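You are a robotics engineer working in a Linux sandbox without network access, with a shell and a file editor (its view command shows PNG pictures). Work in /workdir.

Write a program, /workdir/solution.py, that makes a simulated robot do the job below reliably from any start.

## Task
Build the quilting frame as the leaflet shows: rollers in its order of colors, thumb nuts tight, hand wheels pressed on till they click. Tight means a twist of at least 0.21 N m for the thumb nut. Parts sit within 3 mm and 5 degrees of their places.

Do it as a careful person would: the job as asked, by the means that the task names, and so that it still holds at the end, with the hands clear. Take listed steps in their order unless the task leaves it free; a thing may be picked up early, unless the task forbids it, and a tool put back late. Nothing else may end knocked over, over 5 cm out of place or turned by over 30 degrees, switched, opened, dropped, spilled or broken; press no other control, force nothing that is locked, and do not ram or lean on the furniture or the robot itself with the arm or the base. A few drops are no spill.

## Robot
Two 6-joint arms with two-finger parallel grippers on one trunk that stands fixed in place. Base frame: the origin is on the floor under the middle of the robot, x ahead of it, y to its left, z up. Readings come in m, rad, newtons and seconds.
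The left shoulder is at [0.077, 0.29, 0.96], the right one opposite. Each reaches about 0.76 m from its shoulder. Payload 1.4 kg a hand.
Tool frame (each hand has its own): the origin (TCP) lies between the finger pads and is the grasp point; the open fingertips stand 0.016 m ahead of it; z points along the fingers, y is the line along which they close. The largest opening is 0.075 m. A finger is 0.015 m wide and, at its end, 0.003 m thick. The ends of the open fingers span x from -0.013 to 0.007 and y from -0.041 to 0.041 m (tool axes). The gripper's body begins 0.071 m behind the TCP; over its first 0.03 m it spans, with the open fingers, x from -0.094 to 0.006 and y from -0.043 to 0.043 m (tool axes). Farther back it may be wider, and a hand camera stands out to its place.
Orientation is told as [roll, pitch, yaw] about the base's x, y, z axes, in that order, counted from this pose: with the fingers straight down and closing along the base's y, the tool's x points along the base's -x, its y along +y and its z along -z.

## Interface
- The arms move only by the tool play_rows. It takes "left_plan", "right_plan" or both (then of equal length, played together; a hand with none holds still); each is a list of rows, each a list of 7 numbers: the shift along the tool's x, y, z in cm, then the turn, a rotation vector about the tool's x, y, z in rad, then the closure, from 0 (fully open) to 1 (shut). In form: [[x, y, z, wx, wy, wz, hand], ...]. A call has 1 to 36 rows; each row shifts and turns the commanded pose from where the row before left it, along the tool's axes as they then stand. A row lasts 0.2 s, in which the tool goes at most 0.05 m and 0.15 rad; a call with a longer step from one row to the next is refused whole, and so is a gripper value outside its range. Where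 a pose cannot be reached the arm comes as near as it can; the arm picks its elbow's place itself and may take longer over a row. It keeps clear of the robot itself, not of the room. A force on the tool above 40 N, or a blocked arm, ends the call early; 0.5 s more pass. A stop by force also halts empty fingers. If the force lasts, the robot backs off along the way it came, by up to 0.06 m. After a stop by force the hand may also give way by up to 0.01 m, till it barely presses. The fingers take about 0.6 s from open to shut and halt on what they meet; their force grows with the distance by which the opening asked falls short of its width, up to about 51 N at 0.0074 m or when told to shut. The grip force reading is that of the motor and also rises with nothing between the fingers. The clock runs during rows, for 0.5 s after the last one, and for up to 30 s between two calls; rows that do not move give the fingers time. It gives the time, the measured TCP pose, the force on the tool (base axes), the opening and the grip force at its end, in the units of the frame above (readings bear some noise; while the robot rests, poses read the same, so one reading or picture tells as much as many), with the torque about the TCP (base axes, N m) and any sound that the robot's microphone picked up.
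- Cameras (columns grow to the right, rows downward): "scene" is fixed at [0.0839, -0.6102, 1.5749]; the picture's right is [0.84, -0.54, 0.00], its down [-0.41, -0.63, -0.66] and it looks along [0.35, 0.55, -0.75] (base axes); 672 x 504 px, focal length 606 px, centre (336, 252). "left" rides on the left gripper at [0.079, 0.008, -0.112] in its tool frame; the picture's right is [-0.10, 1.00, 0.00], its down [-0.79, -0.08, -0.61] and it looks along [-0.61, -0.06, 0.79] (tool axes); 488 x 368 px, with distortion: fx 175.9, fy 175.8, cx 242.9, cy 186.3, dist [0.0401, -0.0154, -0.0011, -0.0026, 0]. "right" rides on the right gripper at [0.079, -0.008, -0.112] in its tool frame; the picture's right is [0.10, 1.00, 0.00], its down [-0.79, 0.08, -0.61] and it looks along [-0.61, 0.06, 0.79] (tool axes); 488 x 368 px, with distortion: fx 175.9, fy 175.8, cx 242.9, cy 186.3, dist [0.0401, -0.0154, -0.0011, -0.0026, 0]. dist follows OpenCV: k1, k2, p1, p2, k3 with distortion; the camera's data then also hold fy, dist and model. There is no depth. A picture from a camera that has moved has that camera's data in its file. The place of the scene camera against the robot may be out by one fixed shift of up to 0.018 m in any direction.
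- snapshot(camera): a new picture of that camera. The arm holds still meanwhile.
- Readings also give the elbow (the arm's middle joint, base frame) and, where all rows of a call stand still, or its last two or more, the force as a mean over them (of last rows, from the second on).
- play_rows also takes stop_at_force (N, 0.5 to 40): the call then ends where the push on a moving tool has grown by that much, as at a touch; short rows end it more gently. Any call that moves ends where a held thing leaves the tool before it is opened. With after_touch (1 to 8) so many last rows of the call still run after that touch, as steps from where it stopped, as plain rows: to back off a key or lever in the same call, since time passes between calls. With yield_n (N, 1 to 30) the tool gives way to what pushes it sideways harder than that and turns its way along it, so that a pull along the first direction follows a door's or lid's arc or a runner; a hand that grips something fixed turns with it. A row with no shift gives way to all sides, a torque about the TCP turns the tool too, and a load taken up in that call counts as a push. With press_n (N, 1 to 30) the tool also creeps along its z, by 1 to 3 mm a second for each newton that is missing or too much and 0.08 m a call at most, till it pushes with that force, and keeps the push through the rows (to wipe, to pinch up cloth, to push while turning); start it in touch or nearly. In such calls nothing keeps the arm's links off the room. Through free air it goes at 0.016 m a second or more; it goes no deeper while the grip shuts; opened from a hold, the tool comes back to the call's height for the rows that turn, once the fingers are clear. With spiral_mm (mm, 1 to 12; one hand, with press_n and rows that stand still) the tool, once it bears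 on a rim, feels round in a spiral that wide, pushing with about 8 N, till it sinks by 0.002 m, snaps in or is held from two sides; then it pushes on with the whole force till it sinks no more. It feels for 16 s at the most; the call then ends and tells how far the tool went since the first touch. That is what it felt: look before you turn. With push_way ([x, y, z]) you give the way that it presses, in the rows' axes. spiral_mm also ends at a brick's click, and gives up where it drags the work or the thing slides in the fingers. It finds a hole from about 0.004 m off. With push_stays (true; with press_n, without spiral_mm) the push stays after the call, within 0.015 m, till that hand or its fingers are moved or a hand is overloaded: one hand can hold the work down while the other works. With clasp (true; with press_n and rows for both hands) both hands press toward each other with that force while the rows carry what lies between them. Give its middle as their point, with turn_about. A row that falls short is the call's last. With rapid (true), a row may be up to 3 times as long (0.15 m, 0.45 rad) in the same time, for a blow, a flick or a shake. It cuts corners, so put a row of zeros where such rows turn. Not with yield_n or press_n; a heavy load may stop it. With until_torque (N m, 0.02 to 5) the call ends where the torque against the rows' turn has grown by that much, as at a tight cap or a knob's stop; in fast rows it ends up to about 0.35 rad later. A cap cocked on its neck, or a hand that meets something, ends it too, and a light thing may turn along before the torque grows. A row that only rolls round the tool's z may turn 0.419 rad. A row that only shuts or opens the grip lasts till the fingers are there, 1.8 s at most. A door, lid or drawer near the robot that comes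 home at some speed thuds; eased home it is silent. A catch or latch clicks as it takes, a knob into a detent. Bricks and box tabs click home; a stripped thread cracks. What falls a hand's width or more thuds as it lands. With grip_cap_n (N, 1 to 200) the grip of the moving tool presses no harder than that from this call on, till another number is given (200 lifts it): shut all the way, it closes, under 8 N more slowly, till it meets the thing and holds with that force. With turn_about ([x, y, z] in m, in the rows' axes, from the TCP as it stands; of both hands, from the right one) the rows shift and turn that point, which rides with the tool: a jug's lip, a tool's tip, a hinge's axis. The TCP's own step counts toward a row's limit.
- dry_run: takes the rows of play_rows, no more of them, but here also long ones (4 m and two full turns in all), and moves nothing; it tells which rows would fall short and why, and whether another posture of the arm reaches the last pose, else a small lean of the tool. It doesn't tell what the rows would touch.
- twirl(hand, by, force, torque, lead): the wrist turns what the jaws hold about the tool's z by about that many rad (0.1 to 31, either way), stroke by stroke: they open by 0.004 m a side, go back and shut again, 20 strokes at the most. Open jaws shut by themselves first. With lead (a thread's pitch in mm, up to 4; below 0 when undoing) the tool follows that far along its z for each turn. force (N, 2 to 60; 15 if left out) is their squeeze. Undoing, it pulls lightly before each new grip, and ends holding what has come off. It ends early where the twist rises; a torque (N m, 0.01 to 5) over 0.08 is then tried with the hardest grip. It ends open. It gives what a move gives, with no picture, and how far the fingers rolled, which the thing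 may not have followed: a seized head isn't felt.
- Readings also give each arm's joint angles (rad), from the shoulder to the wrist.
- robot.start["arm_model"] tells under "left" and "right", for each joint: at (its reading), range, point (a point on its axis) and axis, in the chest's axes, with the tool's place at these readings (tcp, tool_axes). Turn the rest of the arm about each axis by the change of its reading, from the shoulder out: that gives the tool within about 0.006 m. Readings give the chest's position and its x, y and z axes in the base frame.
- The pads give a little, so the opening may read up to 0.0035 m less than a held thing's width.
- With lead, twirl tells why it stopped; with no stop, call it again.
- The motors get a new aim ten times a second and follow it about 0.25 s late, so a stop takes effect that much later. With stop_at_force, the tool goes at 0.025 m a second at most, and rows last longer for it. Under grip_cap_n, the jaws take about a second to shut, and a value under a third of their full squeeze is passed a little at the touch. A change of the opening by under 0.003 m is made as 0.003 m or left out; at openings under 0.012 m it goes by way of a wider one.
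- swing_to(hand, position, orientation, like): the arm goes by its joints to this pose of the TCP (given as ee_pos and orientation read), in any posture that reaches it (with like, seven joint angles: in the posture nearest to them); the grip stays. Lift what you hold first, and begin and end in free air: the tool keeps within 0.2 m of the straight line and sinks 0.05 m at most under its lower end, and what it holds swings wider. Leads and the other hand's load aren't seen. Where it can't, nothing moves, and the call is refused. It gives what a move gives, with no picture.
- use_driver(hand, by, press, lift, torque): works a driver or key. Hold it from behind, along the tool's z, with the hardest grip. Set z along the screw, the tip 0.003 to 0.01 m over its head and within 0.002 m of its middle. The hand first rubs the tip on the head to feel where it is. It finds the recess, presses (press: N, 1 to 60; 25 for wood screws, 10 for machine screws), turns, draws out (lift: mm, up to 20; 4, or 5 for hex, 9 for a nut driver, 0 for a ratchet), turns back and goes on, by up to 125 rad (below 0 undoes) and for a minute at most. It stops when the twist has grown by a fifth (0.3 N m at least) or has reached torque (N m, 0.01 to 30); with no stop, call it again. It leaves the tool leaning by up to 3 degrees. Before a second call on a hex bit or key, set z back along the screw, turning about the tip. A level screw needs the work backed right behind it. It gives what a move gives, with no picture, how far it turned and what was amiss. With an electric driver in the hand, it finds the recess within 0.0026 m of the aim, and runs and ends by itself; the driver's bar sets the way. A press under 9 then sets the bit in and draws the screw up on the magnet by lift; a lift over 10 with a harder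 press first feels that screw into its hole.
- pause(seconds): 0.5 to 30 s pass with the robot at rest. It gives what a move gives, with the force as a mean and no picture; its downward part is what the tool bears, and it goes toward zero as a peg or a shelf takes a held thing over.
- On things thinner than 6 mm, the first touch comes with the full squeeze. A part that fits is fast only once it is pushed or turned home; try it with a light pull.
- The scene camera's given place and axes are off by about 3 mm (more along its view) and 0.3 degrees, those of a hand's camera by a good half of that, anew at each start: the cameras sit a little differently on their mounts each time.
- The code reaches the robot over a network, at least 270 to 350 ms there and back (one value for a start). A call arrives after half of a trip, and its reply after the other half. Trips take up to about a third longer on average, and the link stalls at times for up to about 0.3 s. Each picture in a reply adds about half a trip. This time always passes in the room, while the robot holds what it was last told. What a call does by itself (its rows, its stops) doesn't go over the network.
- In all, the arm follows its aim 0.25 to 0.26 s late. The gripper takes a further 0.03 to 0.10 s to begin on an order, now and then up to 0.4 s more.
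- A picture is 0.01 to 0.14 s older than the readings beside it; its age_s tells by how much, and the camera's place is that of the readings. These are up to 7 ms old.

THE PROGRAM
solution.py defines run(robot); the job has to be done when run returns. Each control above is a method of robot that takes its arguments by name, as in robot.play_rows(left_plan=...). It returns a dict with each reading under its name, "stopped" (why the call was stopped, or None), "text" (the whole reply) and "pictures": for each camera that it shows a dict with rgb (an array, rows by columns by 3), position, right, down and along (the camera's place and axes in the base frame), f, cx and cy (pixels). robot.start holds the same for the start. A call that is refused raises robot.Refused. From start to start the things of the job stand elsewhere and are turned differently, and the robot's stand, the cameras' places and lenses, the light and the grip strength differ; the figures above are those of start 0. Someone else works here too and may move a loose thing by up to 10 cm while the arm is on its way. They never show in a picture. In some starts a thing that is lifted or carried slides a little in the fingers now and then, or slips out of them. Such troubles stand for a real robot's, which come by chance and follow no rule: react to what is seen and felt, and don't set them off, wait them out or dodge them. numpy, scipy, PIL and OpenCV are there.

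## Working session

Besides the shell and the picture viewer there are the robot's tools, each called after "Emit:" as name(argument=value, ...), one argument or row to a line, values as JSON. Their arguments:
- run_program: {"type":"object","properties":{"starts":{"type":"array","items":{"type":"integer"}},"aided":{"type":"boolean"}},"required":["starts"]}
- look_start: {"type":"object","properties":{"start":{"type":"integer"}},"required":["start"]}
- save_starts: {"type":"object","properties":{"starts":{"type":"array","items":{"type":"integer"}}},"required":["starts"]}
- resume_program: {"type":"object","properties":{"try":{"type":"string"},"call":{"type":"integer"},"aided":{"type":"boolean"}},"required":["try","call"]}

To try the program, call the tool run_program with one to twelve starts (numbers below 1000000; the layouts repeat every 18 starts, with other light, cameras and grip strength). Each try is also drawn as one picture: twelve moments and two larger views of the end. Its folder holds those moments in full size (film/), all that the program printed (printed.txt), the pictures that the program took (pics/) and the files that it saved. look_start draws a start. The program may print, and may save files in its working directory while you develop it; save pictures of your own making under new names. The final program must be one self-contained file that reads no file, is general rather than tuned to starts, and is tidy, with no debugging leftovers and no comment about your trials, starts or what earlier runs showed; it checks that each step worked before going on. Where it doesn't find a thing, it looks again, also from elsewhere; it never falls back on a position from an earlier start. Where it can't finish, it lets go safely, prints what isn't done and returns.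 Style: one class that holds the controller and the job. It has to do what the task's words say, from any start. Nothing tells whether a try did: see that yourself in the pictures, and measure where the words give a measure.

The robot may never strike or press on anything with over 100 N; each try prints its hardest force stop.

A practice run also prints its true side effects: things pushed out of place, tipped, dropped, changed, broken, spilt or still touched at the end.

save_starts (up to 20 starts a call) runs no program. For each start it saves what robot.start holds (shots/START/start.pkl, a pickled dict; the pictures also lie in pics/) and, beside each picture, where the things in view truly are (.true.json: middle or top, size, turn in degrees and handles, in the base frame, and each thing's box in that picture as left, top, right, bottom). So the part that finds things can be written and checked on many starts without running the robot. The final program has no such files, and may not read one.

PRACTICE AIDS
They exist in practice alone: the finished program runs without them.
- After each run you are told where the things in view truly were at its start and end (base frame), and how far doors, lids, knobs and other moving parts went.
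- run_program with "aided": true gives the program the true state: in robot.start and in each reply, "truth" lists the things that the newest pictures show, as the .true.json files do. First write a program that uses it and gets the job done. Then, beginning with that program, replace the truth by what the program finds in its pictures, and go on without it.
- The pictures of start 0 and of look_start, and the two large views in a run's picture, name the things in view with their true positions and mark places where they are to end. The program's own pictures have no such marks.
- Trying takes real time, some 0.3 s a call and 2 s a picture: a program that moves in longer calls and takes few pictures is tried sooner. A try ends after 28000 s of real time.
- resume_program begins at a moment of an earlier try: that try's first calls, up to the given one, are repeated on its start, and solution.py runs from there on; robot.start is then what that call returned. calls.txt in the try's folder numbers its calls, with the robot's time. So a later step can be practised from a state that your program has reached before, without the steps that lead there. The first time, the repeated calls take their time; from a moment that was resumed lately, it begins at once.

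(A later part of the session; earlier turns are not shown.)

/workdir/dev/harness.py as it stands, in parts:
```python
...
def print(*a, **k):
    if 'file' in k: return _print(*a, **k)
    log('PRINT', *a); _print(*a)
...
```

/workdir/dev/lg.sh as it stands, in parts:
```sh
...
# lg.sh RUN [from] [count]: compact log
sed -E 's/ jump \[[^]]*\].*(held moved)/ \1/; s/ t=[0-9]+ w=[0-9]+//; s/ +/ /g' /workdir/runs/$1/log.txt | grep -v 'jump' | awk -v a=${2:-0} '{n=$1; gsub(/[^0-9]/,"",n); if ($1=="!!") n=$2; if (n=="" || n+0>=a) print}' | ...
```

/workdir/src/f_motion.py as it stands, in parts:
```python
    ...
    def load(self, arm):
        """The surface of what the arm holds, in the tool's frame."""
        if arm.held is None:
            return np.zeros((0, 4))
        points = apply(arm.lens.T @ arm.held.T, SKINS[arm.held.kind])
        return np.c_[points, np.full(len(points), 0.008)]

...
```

```bash
cd /workdir && cat dev/harness.py dev/off.py dev/ov.py dev/ed.py; ls runs | tail -12
```

```text
# ================= dev harness
import pickle, time, json, os
np.set_printoptions(precision=3, suppress=True, linewidth=200, legacy="1.25")
U = np.array([1e3]*3+[180/np.pi]*3)
LOG = open('log.txt', 'w')
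def log(*a): print(*a, file=LOG, flush=True)
KIND = {'frame base':'base','side cheek':'cheek','cap rail':'rail','washer':'washer','hand wheel':'wheel','thumb nut':'nut'}
def true_pose(t):
    k = KIND.get(t['name'], t['name'].split()[0]); c = t['centre']
    T = shift(c[0], c[1], t['foot_top_z'][0]) @ turn(Z, (t['yaw']+90)*DEG)
    if k in COLORS: T = shift(*c) @ turn(Z, (t['yaw']+90)*DEG) @ shift(.0065, 0, 0)
    return k, T
class Proxy:
    def __init__(s, r, n=0): s.r = r; s.n = n; s.start = r.start; s.Refused = r.Refused; s.truth = r.start.get('truth'); s.rec = []
    def __getattr__(s, name):
        f = getattr(s.r, name)
        def call(**kw):
            s.n += 1; r = f(**kw)
            if r.get('truth'): s.truth = r['truth']
            s.rec.append((s.n, name, kw, {k: v for k, v in r.items() if k != 'pictures'}))
            extra = {k: v for k, v in r.items() if 'sound' in k or 'heard' in k}
            if r.get('stopped') or extra: log('   !!', s.n, name, r.get('stopped'), extra)
            return r
        return call
class Dev(Builder):
    save_views = True
    def __getstate__(s): return {k: v for k, v in vars(s).items() if k not in ('robot',)}
    def say(s, *a): log(f'[{s.robot.n} t={s.reply.get("t",0):.0f} w={time.time()-T0:.0f}]', *a)
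    def checkpoint(s, name):
        s.say('CHECKPOINT', name); st = s.__getstate__(); st.pop('views', 0); st['reply'] = {k: v for k, v in s.reply.items() if k != 'pictures'}
        pickle.dump((s.robot.n, st), open(f'ck_{name}.pkl', 'wb'))
    def note(s, r):
        super().note(r)
        if s.robot.rec: s.robot.rec[-1][3]['plant'] = {n: (posture(a.foot, a.command), a.angles, levers(a.foot, a.angles, s.reading(a)[:3,3], np.array(r[n+'_ft_force']), np.array(r[n+'_wrist_torque']))) for n, a in s.arms.items()}
    def find_again(s, t):
        s.checkpoint('lost%d' % s.robot.n); super().find_again(t); s.say('FIND', t.kind, 'lost' if t.lost else (t.T[:3,3], t.T[2,:3]), ['%.2f/%.2f' % (o.match, o.merit) for o in s.offers[:4]]); s.compare(t)
    def slide_frame(s, T):
        s.say('SLIDE', T is not None and (T[:2,3], round(heading(T)/DEG)), sorted([round(m, 2) for m, _ in getattr(s, 'options', [])])[-1:]); super().slide_frame(T); s.compare(s.base)
    def set_down(s, arm, T): s.say('SETDOWN', T[:3,3]); super().set_down(arm, T)
    def twist(s, arm, nut):
        w = super().twist(arm, nut); s.say('  twist %.2f left %.2f' % (w, nut.left*1e3)); return w
    def plan_strokes(s, nut):
        p = super().plan_strokes(nut); s.say('STROKES', p.arm.name, 'span %.0f tilt %.0f' % ((p.begin-p.end)/DEG, np.arccos(-p.grasp[2,2])/DEG)); return p
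    def put(s, f):
        s.say('PUT', f.kind, f.seat[:3,3]); super().put(f); s.say('SEATED', f.kind, 'out %.1f match %.2f shown %.0f' % (s.seated[0]*1e3, *s.seated[1:])); s.compare(f.thing)
    def snap(s, arm=None):
        v = super().snap(arm); v.n = s.robot.n; v.truth = s.robot.truth; return v
    def absorb(s, view, camera, *a):
        A = s.pose(camera); held = [(a.held, a.held.T) for a in s.arms.values() if a.held]
        super().absorb(view, camera, *a)
        s.say('look', view.n, view.arm.name if view.arm else 'scene', 'jump', gap(view.T, A)*U, ' '.join('%s%.0f/%.0f' % (t.kind[:2], t.match*10, t.shown) for t in s.things if not t.lost and t.shown > 3),
              *['held moved %s' % (gap(t.T, T)*U) for t, T in held])
        if s.save_views:
            k = 2; im = cv2.resize(view.rgb[..., ::-1].astype(np.uint8), None, fx=k, fy=k, interpolation=cv2.INTER_CUBIC)
            for e, r in view.edges:
                for p, x in zip((e.pixels+.5)*k-.5, np.abs(r)):
                    if abs(p).max() < 5000: cv2.circle(im, tuple(np.rint(p*8).astype(int)), 6, (0,255,0) if x < .5 else (0,255,255) if x < 1 else (0,0,255), -1, cv2.LINE_AA, 3)
            cv2.imwrite(f'o{view.n:04d}.jpg', im[::-1, ::-1] if view.arm else im, [1, 88])
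    def steer(s, arm, T, **o):
        r = super().steer(arm, T, **o)
        s.say('  steer', arm.name[0], 'err', (gap(s.pose(arm.tool), T)*U).round(1), 'F', s.reply[arm.name+'_ft_force'], 'z %.1f' % ((s.pose(arm.tool)[2,3]-TABLE)*1e3))
        return r
    def take(s, thing, plan):
        s.say('TAKE', thing.kind, s.pose(thing)[:3,3], plan.arm.name, 'merit %.2f' % plan.merit, plan.grasp[:3,3]*1e3, 'tilt %.0f' % (np.arccos(-plan.grasp[2,2])/DEG))
        super().take(thing, plan); s.compare(thing)
    def release(s, arm, *a):
        t = arm.held; s.compare(t); super().release(arm, *a)
    def set_jaws(s, openings, **o):
        super().set_jaws(openings, **o)
        s.say('  jaws', [(a.name[0], round(w, 4), a.opening, s.reply[a.name+'_gripper_force']) for a, w in openings])
    def compare(s, thing):
        c = [true_pose(t) + (t,) for t in s.robot.truth or []]; c = [x for x in c if x[0] == thing.kind]
        if c:
            P = s.pose(thing); _, T, t = min(c, key=lambda x: norm(x[1][:3,3]-P[:3,3]))
            s.say('  truth', thing.kind, 'belief-true', ((P[:3,3]-T[:3,3])*1e3).round(1), 'yaw %.1f' % (heading(P)/DEG), *[v for k, v in t.items() if k not in ('box','size','name')])
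T0 = time.time()
_print = print
def print(*a, **k):
    if 'file' in k: return _print(*a, **k)
    log('PRINT', *a); _print(*a)
def begin(robot, ck=None):
    if ck:
        n, st = pickle.load(open(ck, 'rb')); b = Dev.__new__(Dev); vars(b).update(st); b.robot = Proxy(robot, n)
        for a in b.arms.values(): vars(a).setdefault('trips', 5); vars(a).setdefault('way_out', None); vars(b).setdefault('heard', '')
        return b
    return Dev(Proxy(robot))
def run(robot):
    import traceback
    b = begin(robot, CK)
    try: script(b)
    except Exception: log(traceback.format_exc()); print(traceback.format_exc()[-700:])
    finally: pickle.dump(b.robot.rec, open('rec.pkl', 'wb'))
import os,sys,glob
os.chdir('/workdir/v')
src=''.join(open(f).read() for f in sorted(glob.glob('/workdir/src/[a-y]_*.py')))+open('/workdir/dev/harness.py').read()
exec(compile(src,'all','exec'))
os.chdir('/workdir')
def load(ck):
    n,st=pickle.load(open(ck,'rb'));b=Dev.__new__(Dev);vars(b).update(st);b.robot=Bag(n=n,truth=None);return b
import sys,cv2,numpy as np
# ov.py DIR cols x0 y0 w h scale n... : crops of overlays ('p' prefix: raw picture)
d=sys.argv[1];cols,x,y,w,h=map(int,sys.argv[2:7]);s=float(sys.argv[7]);ims=[]
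import glob
for n in sys.argv[8:]:
    if n[0]=='p':
        f=glob.glob(f'runs/{d}/pics/{int(n[1:]):03d}_*.png')[0];im=cv2.imread(f);im=im[::-1,::-1] if im.shape[0]==368 else im;im=cv2.resize(im,None,fx=2,fy=2,interpolation=cv2.INTER_CUBIC)
    else: im=cv2.imread(f'runs/{d}/o{int(n):04d}.jpg')
    im=cv2.resize(im[y:y+h,x:x+w],(int(w*s),int(h*s)),interpolation=cv2.INTER_CUBIC);cv2.putText(im,n,(4,16),0,.55,(0,255,255),1);ims.append(im)
while len(ims)%cols: ims.append(ims[0]*0)
cv2.imwrite('v/a.png',np.vstack([np.hstack(ims[i:i+cols]) for i in range(0,len(ims),cols)]))
def sub(f,*pairs):
    f='/workdir/'+f;s=open(f).read()
    for a,b in pairs:
        assert s.count(a)>=1,(f,a); s=s.replace(a,b)
    open(f,'w').write(s)
def cut(f,a,b,new):
    f='/workdir/'+f;s=open(f).read();i=s.index(a);j=s.index(b,i) if b else len(s)
    open(f,'w').write(s[:i]+new+s[j:])
015_start2
016_start2
017_start2
018_start2
019_start2
020_start2
021_start2
022_start2
023_start1
023_start3
023_start5
023_start6
```

```bash
cd /workdir && for s in 1 3 5 6; do echo == $s; grep -nE 'PUT|PRINT|SEATED|SLIDE|STROKES|FIND|!!|CHECKPOINT' runs/023_start$s/log.txt | sed -E 's/ +/ /g' | cut -c1-150 | grep -v CHECKPOINT | sed -n '12,70p'; done
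```

```text
== 1
202:[189 t=416 w=372] SLIDE (array([ 0.508, -0.038]), -9) [0.54]
218:[211 t=466 w=425] PUT rail [0. 0.1 0.073]
244:PRINT The rail catches on its way in.
261:PRINT The rail catches on its way in.
281:[276 t=585 w=532] SEATED rail out 0.1 match 0.65 shown 94
284:[276 t=585 w=532] PUT rail [ 0. -0.1 0.073]
313:[306 t=642 w=585] SEATED rail out 0.5 match 0.61 shown 104
316:[306 t=642 w=585] PUT washer [0.093 0.1 0.087]
342:[333 t=695 w=647] SEATED washer out 0.0 match 0.40 shown 19
345:[333 t=695 w=647] PUT washer [ 0.093 -0.1 0.087]
365:PRINT The washer catches on its way in.
381:[370 t=763 w=755] SEATED washer out 0.0 match 0.33 shown 25
384:[370 t=763 w=755] PUT washer [-0.093 0.1 0.087]
409:[396 t=812 w=814] SEATED washer out 0.0 match 0.86 shown 21
412:[396 t=812 w=814] PUT washer [-0.093 -0.1 0.087]
413:PRINT Mishap: no washer is to be found.
415: !! 398 play_rows stopped in row 27 (right hand): the arm was blocked (arm near the robot's body); the commanded pose is now the measured one {}
416:PRINT Mishap: an arm was stopped on its way: stopped in row 27 (right hand): the arm was blocked (arm near the robot's body); the commanded pose i
435:[436 t=908 w=877] FIND washer lost ['0.09/0.34', '0.09/0.34', '0.07/0.32', '0.07/0.32']
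437:[436 t=908 w=877] PUT washer [-0.093 -0.1 0.087]
438:PRINT Mishap: no washer is to be found.
457:[476 t=1007 w=938] FIND washer lost ['0.12/0.39', '0.09/0.36', '0.07/0.31', '0.06/0.31']
459:[476 t=1007 w=938] PUT washer [-0.093 -0.1 0.087]
460:PRINT Mishap: no washer is to be found.
474: s.say('PUT', f.kind, f.seat[:3,3]); super().put(f); s.say('SEATED', f.kind, 'out %.1f match %.2f shown %.0f' % (s.seated[0]*1e3, *s.seated[1:]));
482:PRINT =4);b.checkpoint('k%d'%k)
490: s.say('PUT', f.kind, f.seat[:3,3]); super().put(f); s.say('SEATED', f.kind, 'out %.1f match %.2f shown %.0f' % (s.seated[0]*1e3, *s.seated[1:]));
== 3
202:[189 t=430 w=396] SLIDE (array([ 0.498, -0.025]), -10) [0.59]
218:[211 t=480 w=451] PUT rail [0. 0.1 0.073]
242:PRINT The rail catches on its way in.
259:PRINT The rail catches on its way in.
274:PRINT The rail catches on its way in.
285:PRINT The rail catches on its way in.
302:PRINT The rail catches on its way in.
303:PRINT Mishap: the rail does not go in.
312:[308 t=668 w=649] PUT rail [0. 0.1 0.073]
332:PRINT The rail catches on its way in.
349:PRINT The rail catches on its way in.
360:PRINT The rail catches on its way in.
377:PRINT The rail catches on its way in.
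389:PRINT The rail catches on its way in.
390:PRINT Mishap: the rail does not go in.
399:[395 t=827 w=816] PUT rail [0. 0.1 0.073]
428:[425 t=882 w=865] SEATED rail out 0.3 match 0.56 shown 88
431:[425 t=882 w=865] PUT rail [ 0. -0.1 0.073]
433: !! 426 play_rows stopped in row 24 (right hand): the force on the tool passed its limit at 40 N (the readings are from after the stop); the comma
434:PRINT Mishap: an arm was stopped on its way: stopped in row 24 (right hand): the force on the tool passed its limit at 40 N (the readings are from
435:[426 t=889 w=868] PUT rail [ 0. -0.1 0.073]
464:[456 t=941 w=915] SEATED rail out 0.3 match 0.54 shown 119
467:[456 t=941 w=915] PUT washer [0.093 0.1 0.087]
492:[483 t=996 w=970] SEATED washer out 0.4 match 0.53 shown 18
495:[483 t=996 w=970] PUT washer [ 0.093 -0.1 0.087]
520:[509 t=1046 w=1026] SEATED washer out -0.0 match 0.36 shown 21
523:[509 t=1046 w=1026] PUT washer [-0.093 0.1 0.087]
549:[535 t=1097 w=1077] SEATED washer out 0.1 match 0.86 shown 24
552:[535 t=1097 w=1077] PUT washer [-0.093 -0.1 0.087]
577:[561 t=1148 w=1136] SEATED washer out 0.0 match 0.72 shown 17
580:[561 t=1148 w=1136] PUT nut [0.093 0.1 0.089]
605:[588 t=1206 w=1191] SEATED nut out 0.4 match 0.77 shown 45
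607:[588 t=1206 w=1191] STROKES left span 110 tilt 45
683: !! 713 play_rows stopped in row 13 (left hand): the torque grew by the amount asked; the commanded pose is now the measured one {}
688: !! 720 play_rows stopped in row 3 (left hand): the torque grew by the amount asked; the commanded pose is now the measured one {}
693: !! 727 play_rows stopped in row 3 (left hand): the torque grew by the amount asked; the commanded pose is now the measured one {}
698: !! 734 play_rows stopped in row 4 (left hand): the torque grew by the amount asked; the commanded pose is now the measured one {}
703: !! 741 play_rows stopped in row 4 (left hand): the torque grew by the amount asked; the commanded pose is now the measured one {}
708: !! 748 play_rows stopped in row 5 (left hand): the torque grew by the amount asked; the commanded pose is now the measured one {}
713: !! 755 play_rows stopped in row 5 (left hand): the torque grew by the amount asked; the commanded pose is now the measured one {}
718: !! 762 play_rows stopped in row 4 (left hand): the torque grew by the amount asked; the commanded pose is now the measured one {}
723: !! 769 play_rows stopped in row 5 (left hand): the torque grew by the amount asked; the commanded pose is now the measured one {}
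728: !! 776 play_rows stopped in row 5 (left hand): the torque grew by the amount asked; the commanded pose is now the measured one {}
733: !! 783 play_rows stopped in row 4 (left hand): the torque grew by the amount asked; the commanded pose is now the measured one {}
738: !! 790 play_rows stopped in row 4 (left hand): the torque grew by the amount asked; the commanded pose is now the measured one {}
743: !! 797 play_rows stopped in row 4 (left hand): the torque grew by the amount asked; the commanded pose is now the measured one {}
748: !! 804 play_rows stopped in row 5 (left hand): the torque grew by the amount asked; the commanded pose is now the measured one {}
753: !! 811 play_rows stopped in row 4 (left hand): the torque grew by the amount asked; the commanded pose is now the measured one {}
758: !! 818 play_rows stopped in row 4 (left hand): the torque grew by the amount asked; the commanded pose is now the measured one {}
763: !! 825 play_rows stopped in row 4 (left hand): the torque grew by the amount asked; the commanded pose is now the measured one {}
768: !! 832 play_rows stopped in row 4 (left hand): the torque grew by the amount asked; the commanded pose is now the measured one {}
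773: !! 839 play_rows stopped in row 6 (left hand): the torque grew by the amount asked; the commanded pose is now the measured one {}
778: !! 846 play_rows stopped in row 5 (left hand): the torque grew by the amount asked; the commanded pose is now the measured one {}
783: !! 853 play_rows stopped in row 6 (left hand): the torque grew by the amount asked; the commanded pose is now the measured one {}
788: !! 860 play_rows stopped in row 6 (left hand): the torque grew by the amount asked; the commanded pose is now the measured one {}
793: !! 867 play_rows stopped in row 6 (left hand): the torque grew by the amount asked; the commanded pose is now the measured one {}
798: !! 874 play_rows stopped in row 6 (left hand): the torque grew by the amount asked; the commanded pose is now the measured one {}
803: !! 881 play_rows stopped in row 6 (left hand): the torque grew by the amount asked; the commanded pose is now the measured one {}
808: !! 888 play_rows stopped in row 6 (left hand): the torque grew by the amount asked; the commanded pose is now the measured one {}
== 5
203:[189 t=434 w=401] SLIDE (array([ 0.488, -0.014]), -10) [0.52]
219:[211 t=485 w=457] PUT rail [0. 0.1 0.073]
245:PRINT The rail catches on its way in.
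265:[259 t=581 w=540] SEATED rail out -0.0 match 0.62 shown 93
268:[259 t=581 w=540] PUT rail [ 0. -0.1 0.073]
297:[289 t=640 w=592] SEATED rail out 0.5 match 0.64 shown 127
300:[289 t=640 w=592] PUT washer [0.093 0.1 0.087]
323:PRINT The washer catches on its way in.
331:PRINT The washer catches on its way in.
347:[337 t=730 w=710] SEATED washer out -0.0 match 0.28 shown 22
350:[337 t=730 w=710] PUT washer [ 0.093 -0.1 0.087]
375:[363 t=781 w=772] SEATED washer out -0.0 match 0.30 shown 24
378:[363 t=781 w=772] PUT washer [-0.093 0.1 0.087]
403:[389 t=832 w=830] SEATED washer out 0.9 match 0.73 shown 18
406:[389 t=832 w=830] PUT washer [-0.093 -0.1 0.087]
431:[415 t=885 w=890] SEATED washer out 0.4 match 0.59 shown 19
434:[415 t=885 w=890] PUT nut [0.093 0.1 0.089]
454:PRINT The nut catches on its way in.
470:[453 t=962 w=977] SEATED nut out 0.3 match 0.71 shown 45
472:[453 t=962 w=977] STROKES left span 110 tilt 50
473:PRINT Mishap: the left arm finds no free way.
474:[454 t=970 w=981] STROKES left span 110 tilt 50
475:PRINT Mishap: the left arm finds no free way.
476:[454 t=970 w=981] STROKES left span 110 tilt 50
477:PRINT Mishap: the left arm finds no free way.
478:[454 t=970 w=982] STROKES left span 110 tilt 50
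479:PRINT Mishap: the left arm finds no free way.
504:PRINT return action(*arguments)
== 6
202:[189 t=406 w=384] SLIDE (array([ 0.461, -0.027]), 0) [0.51]
218:[211 t=455 w=443] PUT rail [0. 0.1 0.073]
247:[242 t=515 w=490] SEATED rail out 1.0 match 0.47 shown 70
250:[242 t=515 w=490] PUT rail [ 0. -0.1 0.073]
253:PRINT Mishap: the rail is no longer in its place.
258:[250 t=535 w=504] FIND rail (array([ 0.574, -0.355, 0.74 ]), array([-0., -0., 1.])) ['0.88/1.06', '0.56/0.68', '0.42/0.59', '0.43/0.56']
260:[250 t=535 w=504] PUT rail [ 0. -0.1 0.073]
263:PRINT Mishap: the rail is no longer in its place.
268:[258 t=558 w=518] FIND rail (array([ 0.624, -0.373, 0.74 ]), array([-0., 0., 1.])) ['0.89/1.05', '0.45/0.62', '0.38/0.49', '0.38/0.47']
270:[258 t=558 w=518] PUT rail [ 0. -0.1 0.073]
299:[288 t=614 w=568] SEATED rail out 0.3 match 0.58 shown 103
302:[288 t=614 w=568] PUT washer [0.093 0.1 0.087]
323:PRINT The washer catches on its way in.
330:PRINT The washer catches on its way in.
340:PRINT Mishap: the washer has slipped from the fingers.
360:[364 t=773 w=732] FIND washer lost ['0.18/0.42', '0.12/0.36', '0.10/0.33', '0.05/0.27']
362:[364 t=773 w=732] PUT washer [0.093 0.1 0.087]
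388:[390 t=821 w=781] SEATED washer out 0.8 match 0.69 shown 19
391:[390 t=821 w=781] PUT washer [ 0.093 -0.1 0.087]
416:[416 t=869 w=838] SEATED washer out 0.0 match 0.28 shown 23
419:[416 t=869 w=838] PUT washer [-0.093 0.1 0.087]
444:[442 t=916 w=893] SEATED washer out 0.5 match 0.94 shown 26
447:[442 t=916 w=893] PUT washer [-0.093 -0.1 0.087]
448:PRINT Mishap: no washer is to be found.
467:[477 t=1003 w=947] FIND washer lost ['0.12/0.35', '0.10/0.34', '0.09/0.32', '0.01/0.25']
469:[477 t=1003 w=947] PUT washer [-0.093 -0.1 0.087]
470:PRINT Mishap: no washer is to be found.
489:[512 t=1095 w=1007] FIND washer lost ['0.18/0.43', '0.12/0.42', '0.09/0.33', '0.02/0.25']
491:[512 t=1095 w=1007] PUT washer [-0.093 -0.1 0.087]
492:PRINT Mishap: no washer is to be found.
511:[547 t=1189 w=1066] FIND washer lost ['0.20/0.51', '0.16/0.39', '0.14/0.38', '0.09/0.32']
513:[547 t=1189 w=1066] PUT washer [-0.093 -0.1 0.087]
514:PRINT Mishap: no washer is to be found.
528: s.say('PUT', f.kind, f.seat[:3,3]); super().put(f); s.say('SEATED', f.kind, 'out %.1f match %.2f shown %.0f' % (s.seated[0]*1e3, *s.seated[1:]));
536:PRINT =4);b.checkpoint('k%d'%k)
544: s.say('PUT', f.kind, f.seat[:3,3]); super().put(f); s.say('SEATED', f.kind, 'out %.1f match %.2f shown %.0f' % (s.seated[0]*1e3, *s.seated[1:]));
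```

```bash
cd /workdir && sed -n 218,283p runs/023_start1/log.txt | sed -E 's/ jump \[[^]]*\].*(held moved)/ \1/; s/ t=[0-9]+ w=[0-9]+//; s/ +/ /g' | cut -c1-170
```

```text
[211] PUT rail [0. 0.1 0.073]
[211] TAKE rail [ 0.549 -0.32 0.74 ] right merit 0.85 [-27.071 0. 19.263] tilt 45
[214] look 214 right jump [-0.379 0.839 0.028 -0.051 0.072 -0.185] ba3/90 bl7/34 ch8/6 ch9/97 ra9/84 ra8/120 wh5/11 nu9/18 nu7/48 nu6/60
[216] steer r err [-0.5 -0.8 0.4 -0. 0.1 -0.3] F [-0.6, 1.0, 2.5] z 34.7
[217] look 217 right jump [-0.087 0.662 0.538 0.028 -0.015 -0.006] ba3/84 bl6/31 ch9/81 ra8/103 ra8/86 wh2/7 nu10/8 nu5/35 nu3/17 nu6/55
[218] steer r err [-2. -0.2 0.7 0. 0.1 -0.1] F [0.7, 0.9, 2.8] z 27.5
[219] steer r err [-0.3 -0.2 0.8 0.1 0.2 -0. ] F [-3.6, 0.4, 1.7] z 20.1
[220] jaws [('r', 0, 0.0186, 59.0)]
[222] look 222 right held moved [ 0.189 -0.557 0.386 -0.168 -0.077 -0.154]
[222] truth rail belief-true [10.8 -7.8 0.5] yaw 2.3 [0.538, -0.312, 0.814] -88.0 0 [0.807, 0.821]
[224] look 224 right held moved [ 0.041 -0.037 -0.001 0.012 -0.008 0.094]
[225] steer r err [ 0.2 1. 0.4 0.1 0. -0. ] F [-1.9, -2.8, 0.4] z 137.9
[226] steer r err [-1. -0.4 1.2 -0.2 0.3 -0.1] F [3.7, 2.1, 0.4] z 134.6
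[227] look 227 right held moved [ 0.019 -0.121 0.014 0.088 -0.003 0.022]
[228] steer r err [-0. -1.5 -1.7 -0.3 0.2 -0.2] F [4.8, 8.2, -1.3] z 128.9
[229] steer r err [ 0.3 -1.5 -0.5 -0.4 0.1 -0.2] F [4.6, 7.0, -0.8] z 127.1
[230] steer r err [-0.3 -1.3 0.7 -0.4 0.1 -0.1] F [4.9, 6.9, 0.0] z 125.3
[231] steer r err [ 0.2 -0.4 1.4 -0.1 -0.1 -0.1] F [0.5, 1.3, 1.1] z 123.0
[232] steer r err [-0.2 -0.5 0.6 -0.2 -0. -0.1] F [0.7, -0.3, 1.2] z 118.2
[233] look 233 right held moved [ 0.038 -0.147 -0.022 0.127 -0.003 0.017]
[234] steer r err [-0.5 -2.2 -1.7 -0.5 -0.3 -0.2] F [3.0, 1.8, 1.4] z 106.0
[235] steer r err [ 0.5 -1.5 0.9 -0.7 -0.2 -0.2] F [-5.8, -8.8, 0.1] z 101.6
[236] steer r err [-0.4 -1.9 0.9 -0.8 -0.1 -0.2] F [-0.2, -2.2, 2.1] z 96.7
[237] steer r err [ 0.3 -2.3 3.3 -1. -0.5 -0.4] F [-3.1, -0.2, 6.6] z 95.5
[238] steer r err [ 1.3 -0.3 4.3 -0.6 -1.2 -0.4] F [3.1, 6.2, 2.9] z 96.5
[239] look 239 right held moved [ 0.05 -0.051 -0.248 0.001 -0.031 0.013]
PRINT The rail catches on its way in.
[241] look 241 right held moved [-0.003 -0.018 0.236 0.013 -0.036 0.001]
[242] steer r err [-0.5 -0.1 -0.4 -0.3 0.1 0. ] F [3.7, 7.2, -0.7] z 137.3
[243] steer r err [-0.3 0. 0.6 -0.2 0.1 0. ] F [1.1, 2.5, 0.9] z 134.3
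[244] look 244 right held moved [-0.011 -0.01 0.068 0.012 -0.008 0.003]
[245] steer r err [-0.3 -0.4 -0.6 0. 0.1 0.1] F [-4.0, -5.5, 0.0] z 130.1
[246] steer r err [-0.1 -0.2 -0.4 -0. 0.2 0. ] F [-0.6, -1.0, 1.3] z 127.3
[247] steer r err [-0.3 -0.5 0.1 -0.1 0.3 0. ] F [-3.0, -4.0, 1.3] z 124.8
[248] steer r err [-0.2 -0.4 1.8 -0. 0.2 0. ] F [-0.7, -0.5, 2.4] z 123.5
[249] steer r err [-0.3 -0.6 -0.5 -0.1 0.3 -0. ] F [-0.3, 0.0, 2.8] z 117.2
[250] look 250 right held moved [-0.015 0.032 -0.026 -0.035 -0.022 -0.005]
[251] steer r err [ 0.2 -3.8 -1.7 -0.1 0.3 -0.1] F [-0.4, 0.6, 3.6] z 106.0
[252] steer r err [-0. -2.4 0.7 -0.4 0.3 -0. ] F [0.8, -1.2, 1.4] z 101.4
[253] steer r err [-0.5 -2.3 0.4 -1. -0.7 -0.2] F [-2.9, -2.1, 5.2] z 96.1
[254] steer r err [-0. -2.2 3.6 -1. -0.7 -0.2] F [-1.9, -1.2, 5.4] z 95.8
[255] steer r err [ 1.8 -1.1 4.7 -0.5 -1.2 -0.4] F [2.7, 5.8, 4.1] z 96.9
[256] look 256 right held moved [ 0.044 -0.092 -0.154 0.065 -0.019 -0.001]
PRINT The rail catches on its way in.
[258] look 258 right held moved [ 0.007 -0.017 0.019 -0.036 -0.021 0.002]
[259] steer r err [ 0.4 -1. -2.7 -0.3 0.3 0.1] F [3.0, 3.6, -1.2] z 135.1
[260] steer r err [-0. 0.2 -1.6 0.1 -0. 0.2] F [6.0, 7.4, -0.5] z 132.1
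[261] look 261 right held moved [-0.024 -0.014 0.087 0.054 0.001 0.006]
[262] steer r err [ 0.2 -0.3 -0.3 0. 0.3 0.1] F [-1.4, -3.1, -0.2] z 130.4
[263] steer r err [ 0.1 -0.3 -0.6 -0.2 0.5 0.1] F [-3.2, -6.0, -0.2] z 127.1
[264] steer r err [-0.2 -0.5 1.3 -0. 0.4 0.2] F [3.0, 2.9, 0.7] z 126.1
[265] steer r err [ 0.1 0.4 1.6 0.1 -0.1 0.1] F [-5.1, -6.2, 2.4] z 123.3
[266] steer r err [ 0.9 0.2 -0.5 0.3 -0.5 0. ] F [-0.4, -1.2, 1.4] z 117.3
[267] look 267 right held moved [-0.059 0.031 0.151 0.216 0.031 0.02 ]
[268] steer r err [ 0.9 -1.9 0.2 -0. -0.1 0. ] F [1.5, -0.3, 1.7] z 107.9
[269] steer r err [ 1.4 -0.4 -1.7 -0. -0.4 -0.5] F [3.6, 1.5, 0.7] z 99.0
[270] steer r err [ 1.4 -0.5 -0.8 0.1 -0.6 -0.4] F [-0.1, -0.9, 0.4] z 94.8
[271] steer r err [ 1.3 -0.5 1.4 -0.1 -0.5 -0.3] F [0.7, -2.3, 2.5] z 93.6
[272] steer r err [ 1.6 1.7 2.3 0.5 -1. -0.3] F [4.8, 5.2, 2.4] z 94.5
[273] look 273 right held moved [ 0.043 -0.066 -0.392 0.594 0.014 0.008]
[273] truth rail belief-true [10.8 -8. 0.4] yaw -10.3 [0.516, 0.068, 0.82] -100.0 1 [0.813, 0.827]
[274] jaws [('r', 0.03, 0.0297, 0.1)]
[276] look 276 right jump [-0.167 -0.181 -0.438 -0.065 0.127 0.056] ba6/48 or8/165 bl9/85 ch8/53 ra7/94 ra9/46 cr9/146 wh7/185 wh9/30 nu8/14
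[276] SEATED rail out 0.1 match 0.65 shown 94
[276] truth rail belief-true [10.5 -8. -0.1] yaw -10.0 [0.516, 0.068, 0.82] -100.0 0 [0.813, 0.827]
[276] CHECKPOINT k6
```

```bash
cd /workdir && sed -n 218,275p runs/023_start3/log.txt | sed -E 's/ jump \[[^]]*\].*(held moved)/ \1/; s/ t=[0-9]+ w=[0-9]+//; s/ +/ /g' | cut -c1-170
```

```text
[211] PUT rail [0. 0.1 0.073]
[211] TAKE rail [ 0.561 -0.325 0.74 ] right merit 0.85 [-26.428 0. 19.756] tilt 40
[214] look 214 right jump [-0.282 1.269 -1.526 0.025 0.003 -0.132] ba3/72 bl6/34 ch8/75 ra8/101 ra7/126 nu8/17 nu7/10 nu6/59
[216] steer r err [-0.8 -1.5 -0.6 -0.1 0.4 -0.3] F [-1.5, 0.5, 2.6] z 34.1
[217] look 217 right jump [-0.083 0.561 1.333 0.041 -0.022 -0.066] ba3/70 bl5/29 ch8/64 ra8/110 ra8/112 nu7/15 nu6/58
[218] steer r err [-1.5 -0.3 -1.6 -0.1 0.4 -0.2] F [-3.4, -0.7, 2.4] z 25.6
[219] steer r err [-1. -0.4 -1.4 -0.1 0.4 -0.2] F [-1.6, -0.3, 2.2] z 18.3
[220] jaws [('r', 0, 0.0189, 52.9)]
[222] look 222 right held moved [ 0.387 -0.324 1. 0.108 -0.063 0.153]
[222] truth rail belief-true [ 7.9 -7.5 0.9] yaw 0.3 [0.554, -0.318, 0.813] -89.0 1 [0.805, 0.82]
[224] look 224 right held moved [ 0.042 0.031 -0.058 0.079 0.021 0.164]
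[225] steer r err [ 1.6 0.7 0.5 0.2 -0. 0.2] F [-3.1, -3.2, -0.9] z 135.3
[226] steer r err [-0.2 -1.7 -2.9 -0.4 0.3 0.1] F [6.7, 8.9, 0.0] z 128.0
[227] look 227 right held moved [ 0.042 0.041 -0.036 -0.044 0.022 0.091]
[228] steer r err [ 0.1 -1.4 0.3 -0.2 0.3 0. ] F [5.8, 6.7, -0.5] z 128.0
[229] steer r err [ 0.5 -0.8 1.7 -0.1 0.2 0. ] F [3.4, 4.2, 0.1] z 126.5
[230] steer r err [ 0.8 -0.3 2.6 0. 0.1 0. ] F [3.2, 4.1, 0.8] z 124.4
[231] steer r err [ 0.7 -0.5 1.4 0.1 0.1 0. ] F [3.1, 3.9, 0.6] z 120.2
[232] steer r err [ 0.5 -0.6 -1.1 0.2 0.1 -0.1] F [3.3, 3.2, 1.1] z 113.6
[233] look 233 right held moved [ 0.034 -0.064 0.047 0.059 0.017 0.046]
[234] steer r err [ 1.3 -1.6 -1. -0.3 -0.1 -0.2] F [-6.5, -7.9, -0.4] z 103.9
[235] steer r err [ 1.1 -1.5 -0.3 -0.5 0.1 -0.2] F [0.3, -1.3, 2.7] z 97.6
[236] steer r err [ 1.3 -1.2 1.6 -0.7 -0.5 -0.3] F [5.1, 6.7, 2.5] z 94.4
[237] steer r err [ 1.3 -1.2 4.4 -0.3 -0.8 -0.3] F [2.7, 5.3, 3.8] z 93.8
PRINT The rail catches on its way in.
[239] look 239 right held moved [ 0.01 -0.076 0.123 0.092 -0.007 0.004]
[240] steer r err [-0. -0.6 -1.7 -0.3 0.1 0.2] F [2.5, 4.0, 1.4] z 133.0
[241] steer r err [ 0.1 -0.3 -1.6 -0.2 0.1 0.1] F [3.0, 3.9, 0.6] z 129.1
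[242] look 242 right held moved [ 0.01 -0.021 -0.031 0.054 0.006 -0.021]
[243] steer r err [-0.1 -0.4 -0.5 -0.2 0.2 0.1] F [4.5, 6.4, 0.8] z 127.2
[244] steer r err [-0.7 -1.1 0. -0.3 0.3 -0. ] F [-2.2, -3.0, -2.5] z 124.8
[245] steer r err [-0.4 -0.5 0.9 -0.1 0.2 0.1] F [5.3, 7.4, 2.1] z 122.7
[246] steer r err [ 0.3 0.3 0.6 0.1 -0. 0.1] F [0.1, 1.3, 0.8] z 119.4
[247] steer r err [ 0.3 0.3 -2.4 0.2 0. -0. ] F [2.1, 3.7, 1.4] z 112.4
[248] look 248 right held moved [-0.001 0.003 -0.05 0.097 0.001 -0.008]
[249] steer r err [ 1.3 -0.8 -0. -0. 0.2 -0.2] F [-6.0, -9.2, -0.9] z 104.6
[250] steer r err [ 0.1 -0.6 1.2 0. 0.2 -0.1] F [2.6, 3.4, 0.5] z 98.9
[251] steer r err [ 0.9 -1. 0.9 0. -0.3 -0.3] F [-4.6, -4.0, 1.9] z 93.6
[252] steer r err [ 1. 0.1 3.9 -0.1 -0.4 -0.2] F [-6.3, -7.6, 4.5] z 93.1
[253] steer r err [ 1.8 1.5 4.5 0.3 -1.1 -0.4] F [2.6, 5.8, 3.3] z 93.7
[254] look 254 right held moved [ 0.004 -0.038 -0.167 -0.006 -0.017 -0.011]
PRINT The rail catches on its way in.
[256] look 256 right held moved [-0.041 0.062 0.111 0.053 0.001 0.005]
[257] steer r err [ 0.4 -0.5 -1.8 0. 0.1 -0.3] F [4.8, 6.9, 0.2] z 132.8
[258] steer r err [ 0.2 -0.7 -2.4 -0. 0.2 -0.3] F [7.1, 8.2, 0.3] z 128.2
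[259] look 259 right held moved [-0.011 -0.041 -0.005 0.025 -0.009 -0.015]
[260] steer r err [-0. -1.1 -1.7 -0.2 0.4 -0.3] F [0.5, 1.1, -1.2] z 125.9
[261] steer r err [ 0.5 -0.6 -1.8 0.1 0.1 -0.3] F [5.9, 7.8, -0.8] z 122.8
[262] steer r err [ 0.6 -0.1 1.3 0.4 -0.2 -0.3] F [2.1, 3.4, 0.1] z 122.9
[263] steer r err [ 0.1 0.8 0. 0.3 -0.1 -0.1] F [-4.6, -5.4, -0.8] z 118.6
[264] steer r err [-0.3 0.7 -3.2 0.4 -0. -0. ] F [1.6, 3.5, 1.4] z 111.4
[265] look 265 right held moved [-0.008 -0.078 0.042 0.114 -0.009 -0.004]
[266] steer r err [ 0.5 -1. -0.1 0.3 0.1 -0.1] F [1.6, 1.0, 2.4] z 104.5
[267] steer r err [-1.2 -1.1 -1.2 0.2 0.2 0. ] F [0.0, -0.4, 1.0] z 96.5
[268] steer r err [ 0.1 -0.4 1.1 -0.2 0.2 -0.1] F [-0.7, -1.1, 1.1] z 93.8
[269] steer r err [ 2.3 -2.7 3.4 -0.8 -1.1 -0.4] F [2.0, 4.8, 5.3] z 92.6
PRINT The rail catches on its way in.
[271] look 271 right held moved [-0.01 0.049 0.076 -0.022 0.002 -0.002]
```

```bash
cd /workdir && cat > dev/tr.py <<'E'
import sys,pickle
# tr.py RUN name n...
rec=pickle.load(open(f'/workdir/runs/{sys.argv[1]}/rec.pkl','rb'))
for n,name,kw,r in rec:
    if str(n) in sys.argv[3:]:
        for t in r.get('truth') or []:
            if any(s in t['name'] for s in sys.argv[2].split(',')): print(n,{k:v for k,v in t.items() if k not in('box',)})
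E
python3 dev/tr.py 023_start1 rail,roller,cheek 239 256 273; python3 dev/tr.py 023_start3 rail,roller,cheek 254 239
```

```text
239 {'name': 'side cheek', 'centre': [0.516, 0.068, 0.785], 'size': [0.02, 0.216, 0.055], 'yaw': -101.0, 'tilt': 0, 'foot_top_z': [0.758, 0.813]}
239 {'name': 'cap rail', 'centre': [0.516, 0.067, 0.824], 'size': [0.02, 0.216, 0.014], 'yaw': -100.0, 'tilt': 2, 'foot_top_z': [0.814, 0.834]}
239 {'name': 'side cheek', 'centre': [0.481, -0.13, 0.785], 'size': [0.02, 0.216, 0.055], 'yaw': -100.0, 'tilt': 0, 'foot_top_z': [0.758, 0.813]}
239 {'name': 'cap rail', 'centre': [0.593, -0.366, 0.747], 'size': [0.02, 0.216, 0.014], 'yaw': -86.0, 'tilt': 0, 'foot_top_z': [0.74, 0.754]}
239 {'name': 'orange roller', 'centre': [0.441, -0.027, 0.806], 'size': [0.025, 0.025, 0.238], 'yaw': -10.0, 'tilt': 90, 'foot_top_z': [0.791, 0.821]}
239 {'name': 'white roller', 'centre': [0.498, -0.036, 0.806], 'size': [0.025, 0.025, 0.238], 'yaw': -10.0, 'tilt': 90, 'foot_top_z': [0.789, 0.824]}
239 {'name': 'blue roller', 'centre': [0.554, -0.047, 0.806], 'size': [0.025, 0.025, 0.238], 'yaw': -10.0, 'tilt': 90, 'foot_top_z': [0.788, 0.824]}
256 {'name': 'side cheek', 'centre': [0.516, 0.068, 0.785], 'size': [0.02, 0.216, 0.055], 'yaw': -101.0, 'tilt': 0, 'foot_top_z': [0.758, 0.813]}
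256 {'name': 'cap rail', 'centre': [0.518, 0.067, 0.824], 'size': [0.02, 0.216, 0.014], 'yaw': -100.0, 'tilt': 1, 'foot_top_z': [0.814, 0.833]}
256 {'name': 'side cheek', 'centre': [0.481, -0.13, 0.785], 'size': [0.02, 0.216, 0.055], 'yaw': -100.0, 'tilt': 0, 'foot_top_z': [0.758, 0.813]}
256 {'name': 'cap rail', 'centre': [0.593, -0.366, 0.747], 'size': [0.02, 0.216, 0.014], 'yaw': -86.0, 'tilt': 0, 'foot_top_z': [0.74, 0.754]}
256 {'name': 'orange roller', 'centre': [0.441, -0.027, 0.806], 'size': [0.025, 0.025, 0.238], 'yaw': -10.0, 'tilt': 90, 'foot_top_z': [0.791, 0.821]}
256 {'name': 'white roller', 'centre': [0.498, -0.036, 0.806], 'size': [0.025, 0.025, 0.238], 'yaw': -10.0, 'tilt': 90, 'foot_top_z': [0.789, 0.824]}
256 {'name': 'blue roller', 'centre': [0.554, -0.047, 0.806], 'size': [0.025, 0.025, 0.238], 'yaw': -10.0, 'tilt': 90, 'foot_top_z': [0.788, 0.824]}
273 {'name': 'side cheek', 'centre': [0.516, 0.068, 0.785], 'size': [0.02, 0.216, 0.055], 'yaw': -101.0, 'tilt': 0, 'foot_top_z': [0.758, 0.813]}
273 {'name': 'cap rail', 'centre': [0.516, 0.068, 0.82], 'size': [0.02, 0.216, 0.014], 'yaw': -100.0, 'tilt': 1, 'foot_top_z': [0.813, 0.827]}
273 {'name': 'side cheek', 'centre': [0.481, -0.13, 0.785], 'size': [0.02, 0.216, 0.055], 'yaw': -100.0, 'tilt': 0, 'foot_top_z': [0.758, 0.813]}
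273 {'name': 'cap rail', 'centre': [0.593, -0.366, 0.747], 'size': [0.02, 0.216, 0.014], 'yaw': -86.0, 'tilt': 0, 'foot_top_z': [0.74, 0.754]}
273 {'name': 'orange roller', 'centre': [0.441, -0.027, 0.806], 'size': [0.025, 0.025, 0.238], 'yaw': -10.0, 'tilt': 90, 'foot_top_z': [0.791, 0.821]}
273 {'name': 'white roller', 'centre': [0.498, -0.037, 0.806], 'size': [0.025, 0.025, 0.238], 'yaw': -10.0, 'tilt': 90, 'foot_top_z': [0.789, 0.824]}
273 {'name': 'blue roller', 'centre': [0.554, -0.047, 0.806], 'size': [0.025, 0.025, 0.238], 'yaw': -10.0, 'tilt': 90, 'foot_top_z': [0.788, 0.824]}
239 {'name': 'side cheek', 'centre': [0.51, 0.083, 0.785], 'size': [0.02, 0.216, 0.055], 'yaw': -100.0, 'tilt': 0, 'foot_top_z': [0.758, 0.813]}
239 {'name': 'cap rail', 'centre': [0.508, 0.082, 0.865], 'size': [0.02, 0.216, 0.014], 'yaw': -99.0, 'tilt': 0, 'foot_top_z': [0.858, 0.873]}
239 {'name': 'side cheek', 'centre': [0.477, -0.116, 0.785], 'size': [0.02, 0.216, 0.055], 'yaw': -100.0, 'tilt': 0, 'foot_top_z': [0.758, 0.813]}
239 {'name': 'cap rail', 'centre': [0.571, -0.368, 0.747], 'size': [0.02, 0.216, 0.014], 'yaw': -86.0, 'tilt': 0, 'foot_top_z': [0.74, 0.754]}
239 {'name': 'orange roller', 'centre': [0.434, -0.015, 0.806], 'size': [0.025, 0.025, 0.238], 'yaw': -10.0, 'tilt': 90, 'foot_top_z': [0.791, 0.821]}
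239 {'name': 'white roller', 'centre': [0.493, -0.022, 0.806], 'size': [0.025, 0.025, 0.238], 'yaw': -9.0, 'tilt': 90, 'foot_top_z': [0.789, 0.824]}
239 {'name': 'blue roller', 'centre': [0.55, -0.032, 0.806], 'size': [0.025, 0.025, 0.238], 'yaw': -10.0, 'tilt': 90, 'foot_top_z': [0.791, 0.821]}
239 {'name': 'roller cradle', 'centre': [0.596, 0.226, 0.751], 'size': [0.15, 0.23, 0.023], 'yaw': -92.0, 'tilt': 0, 'foot_top_z': [0.74, 0.763]}
254 {'name': 'side cheek', 'centre': [0.51, 0.083, 0.785], 'size': [0.02, 0.216, 0.055], 'yaw': -100.0, 'tilt': 0, 'foot_top_z': [0.758, 0.813]}
254 {'name': 'cap rail', 'centre': [0.512, 0.082, 0.824], 'size': [0.02, 0.216, 0.014], 'yaw': -100.0, 'tilt': 1, 'foot_top_z': [0.814, 0.834]}
254 {'name': 'side cheek', 'centre': [0.477, -0.116, 0.785], 'size': [0.02, 0.216, 0.055], 'yaw': -100.0, 'tilt': 0, 'foot_top_z': [0.758, 0.813]}
254 {'name': 'cap rail', 'centre': [0.571, -0.368, 0.747], 'size': [0.02, 0.216, 0.014], 'yaw': -86.0, 'tilt': 0, 'foot_top_z': [0.74, 0.754]}
254 {'name': 'orange roller', 'centre': [0.434, -0.015, 0.806], 'size': [0.025, 0.025, 0.238], 'yaw': -10.0, 'tilt': 90, 'foot_top_z': [0.791, 0.821]}
254 {'name': 'white roller', 'centre': [0.493, -0.022, 0.806], 'size': [0.025, 0.025, 0.238], 'yaw': -10.0, 'tilt': 90, 'foot_top_z': [0.789, 0.824]}
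254 {'name': 'blue roller', 'centre': [0.55, -0.032, 0.806], 'size': [0.025, 0.025, 0.238], 'yaw': -10.0, 'tilt': 90, 'foot_top_z': [0.791, 0.821]}
254 {'name': 'roller cradle', 'centre': [0.596, 0.226, 0.751], 'size': [0.15, 0.23, 0.023], 'yaw': -92.0, 'tilt': 0, 'foot_top_z': [0.74, 0.763]}
```

```bash
cd /workdir && python3 dev/ov.py 023_start1 2 0 0 976 736 0.9 p239 239 p256 p273
```

```text
Traceback (most recent call last):
  File "/workdir/dev/ov.py", line 7, in <module>
    f=glob.glob(f'runs/{d}/pics/{int(n[1:]):03d}_*.png')[0];im=cv2.imread(f);im=im[::-1,::-1] if im.shape[0]==368 else im;im=cv2.resize(im,None,fx=2,fy=2,interpolation=cv2.INTER_CUBIC)
      ~~~~~~~~~~~~~~~~~~~~~~~~~~~~~~~~~~~~~~~~~~~~~~~~~~^^^
IndexError: list index out of range
```

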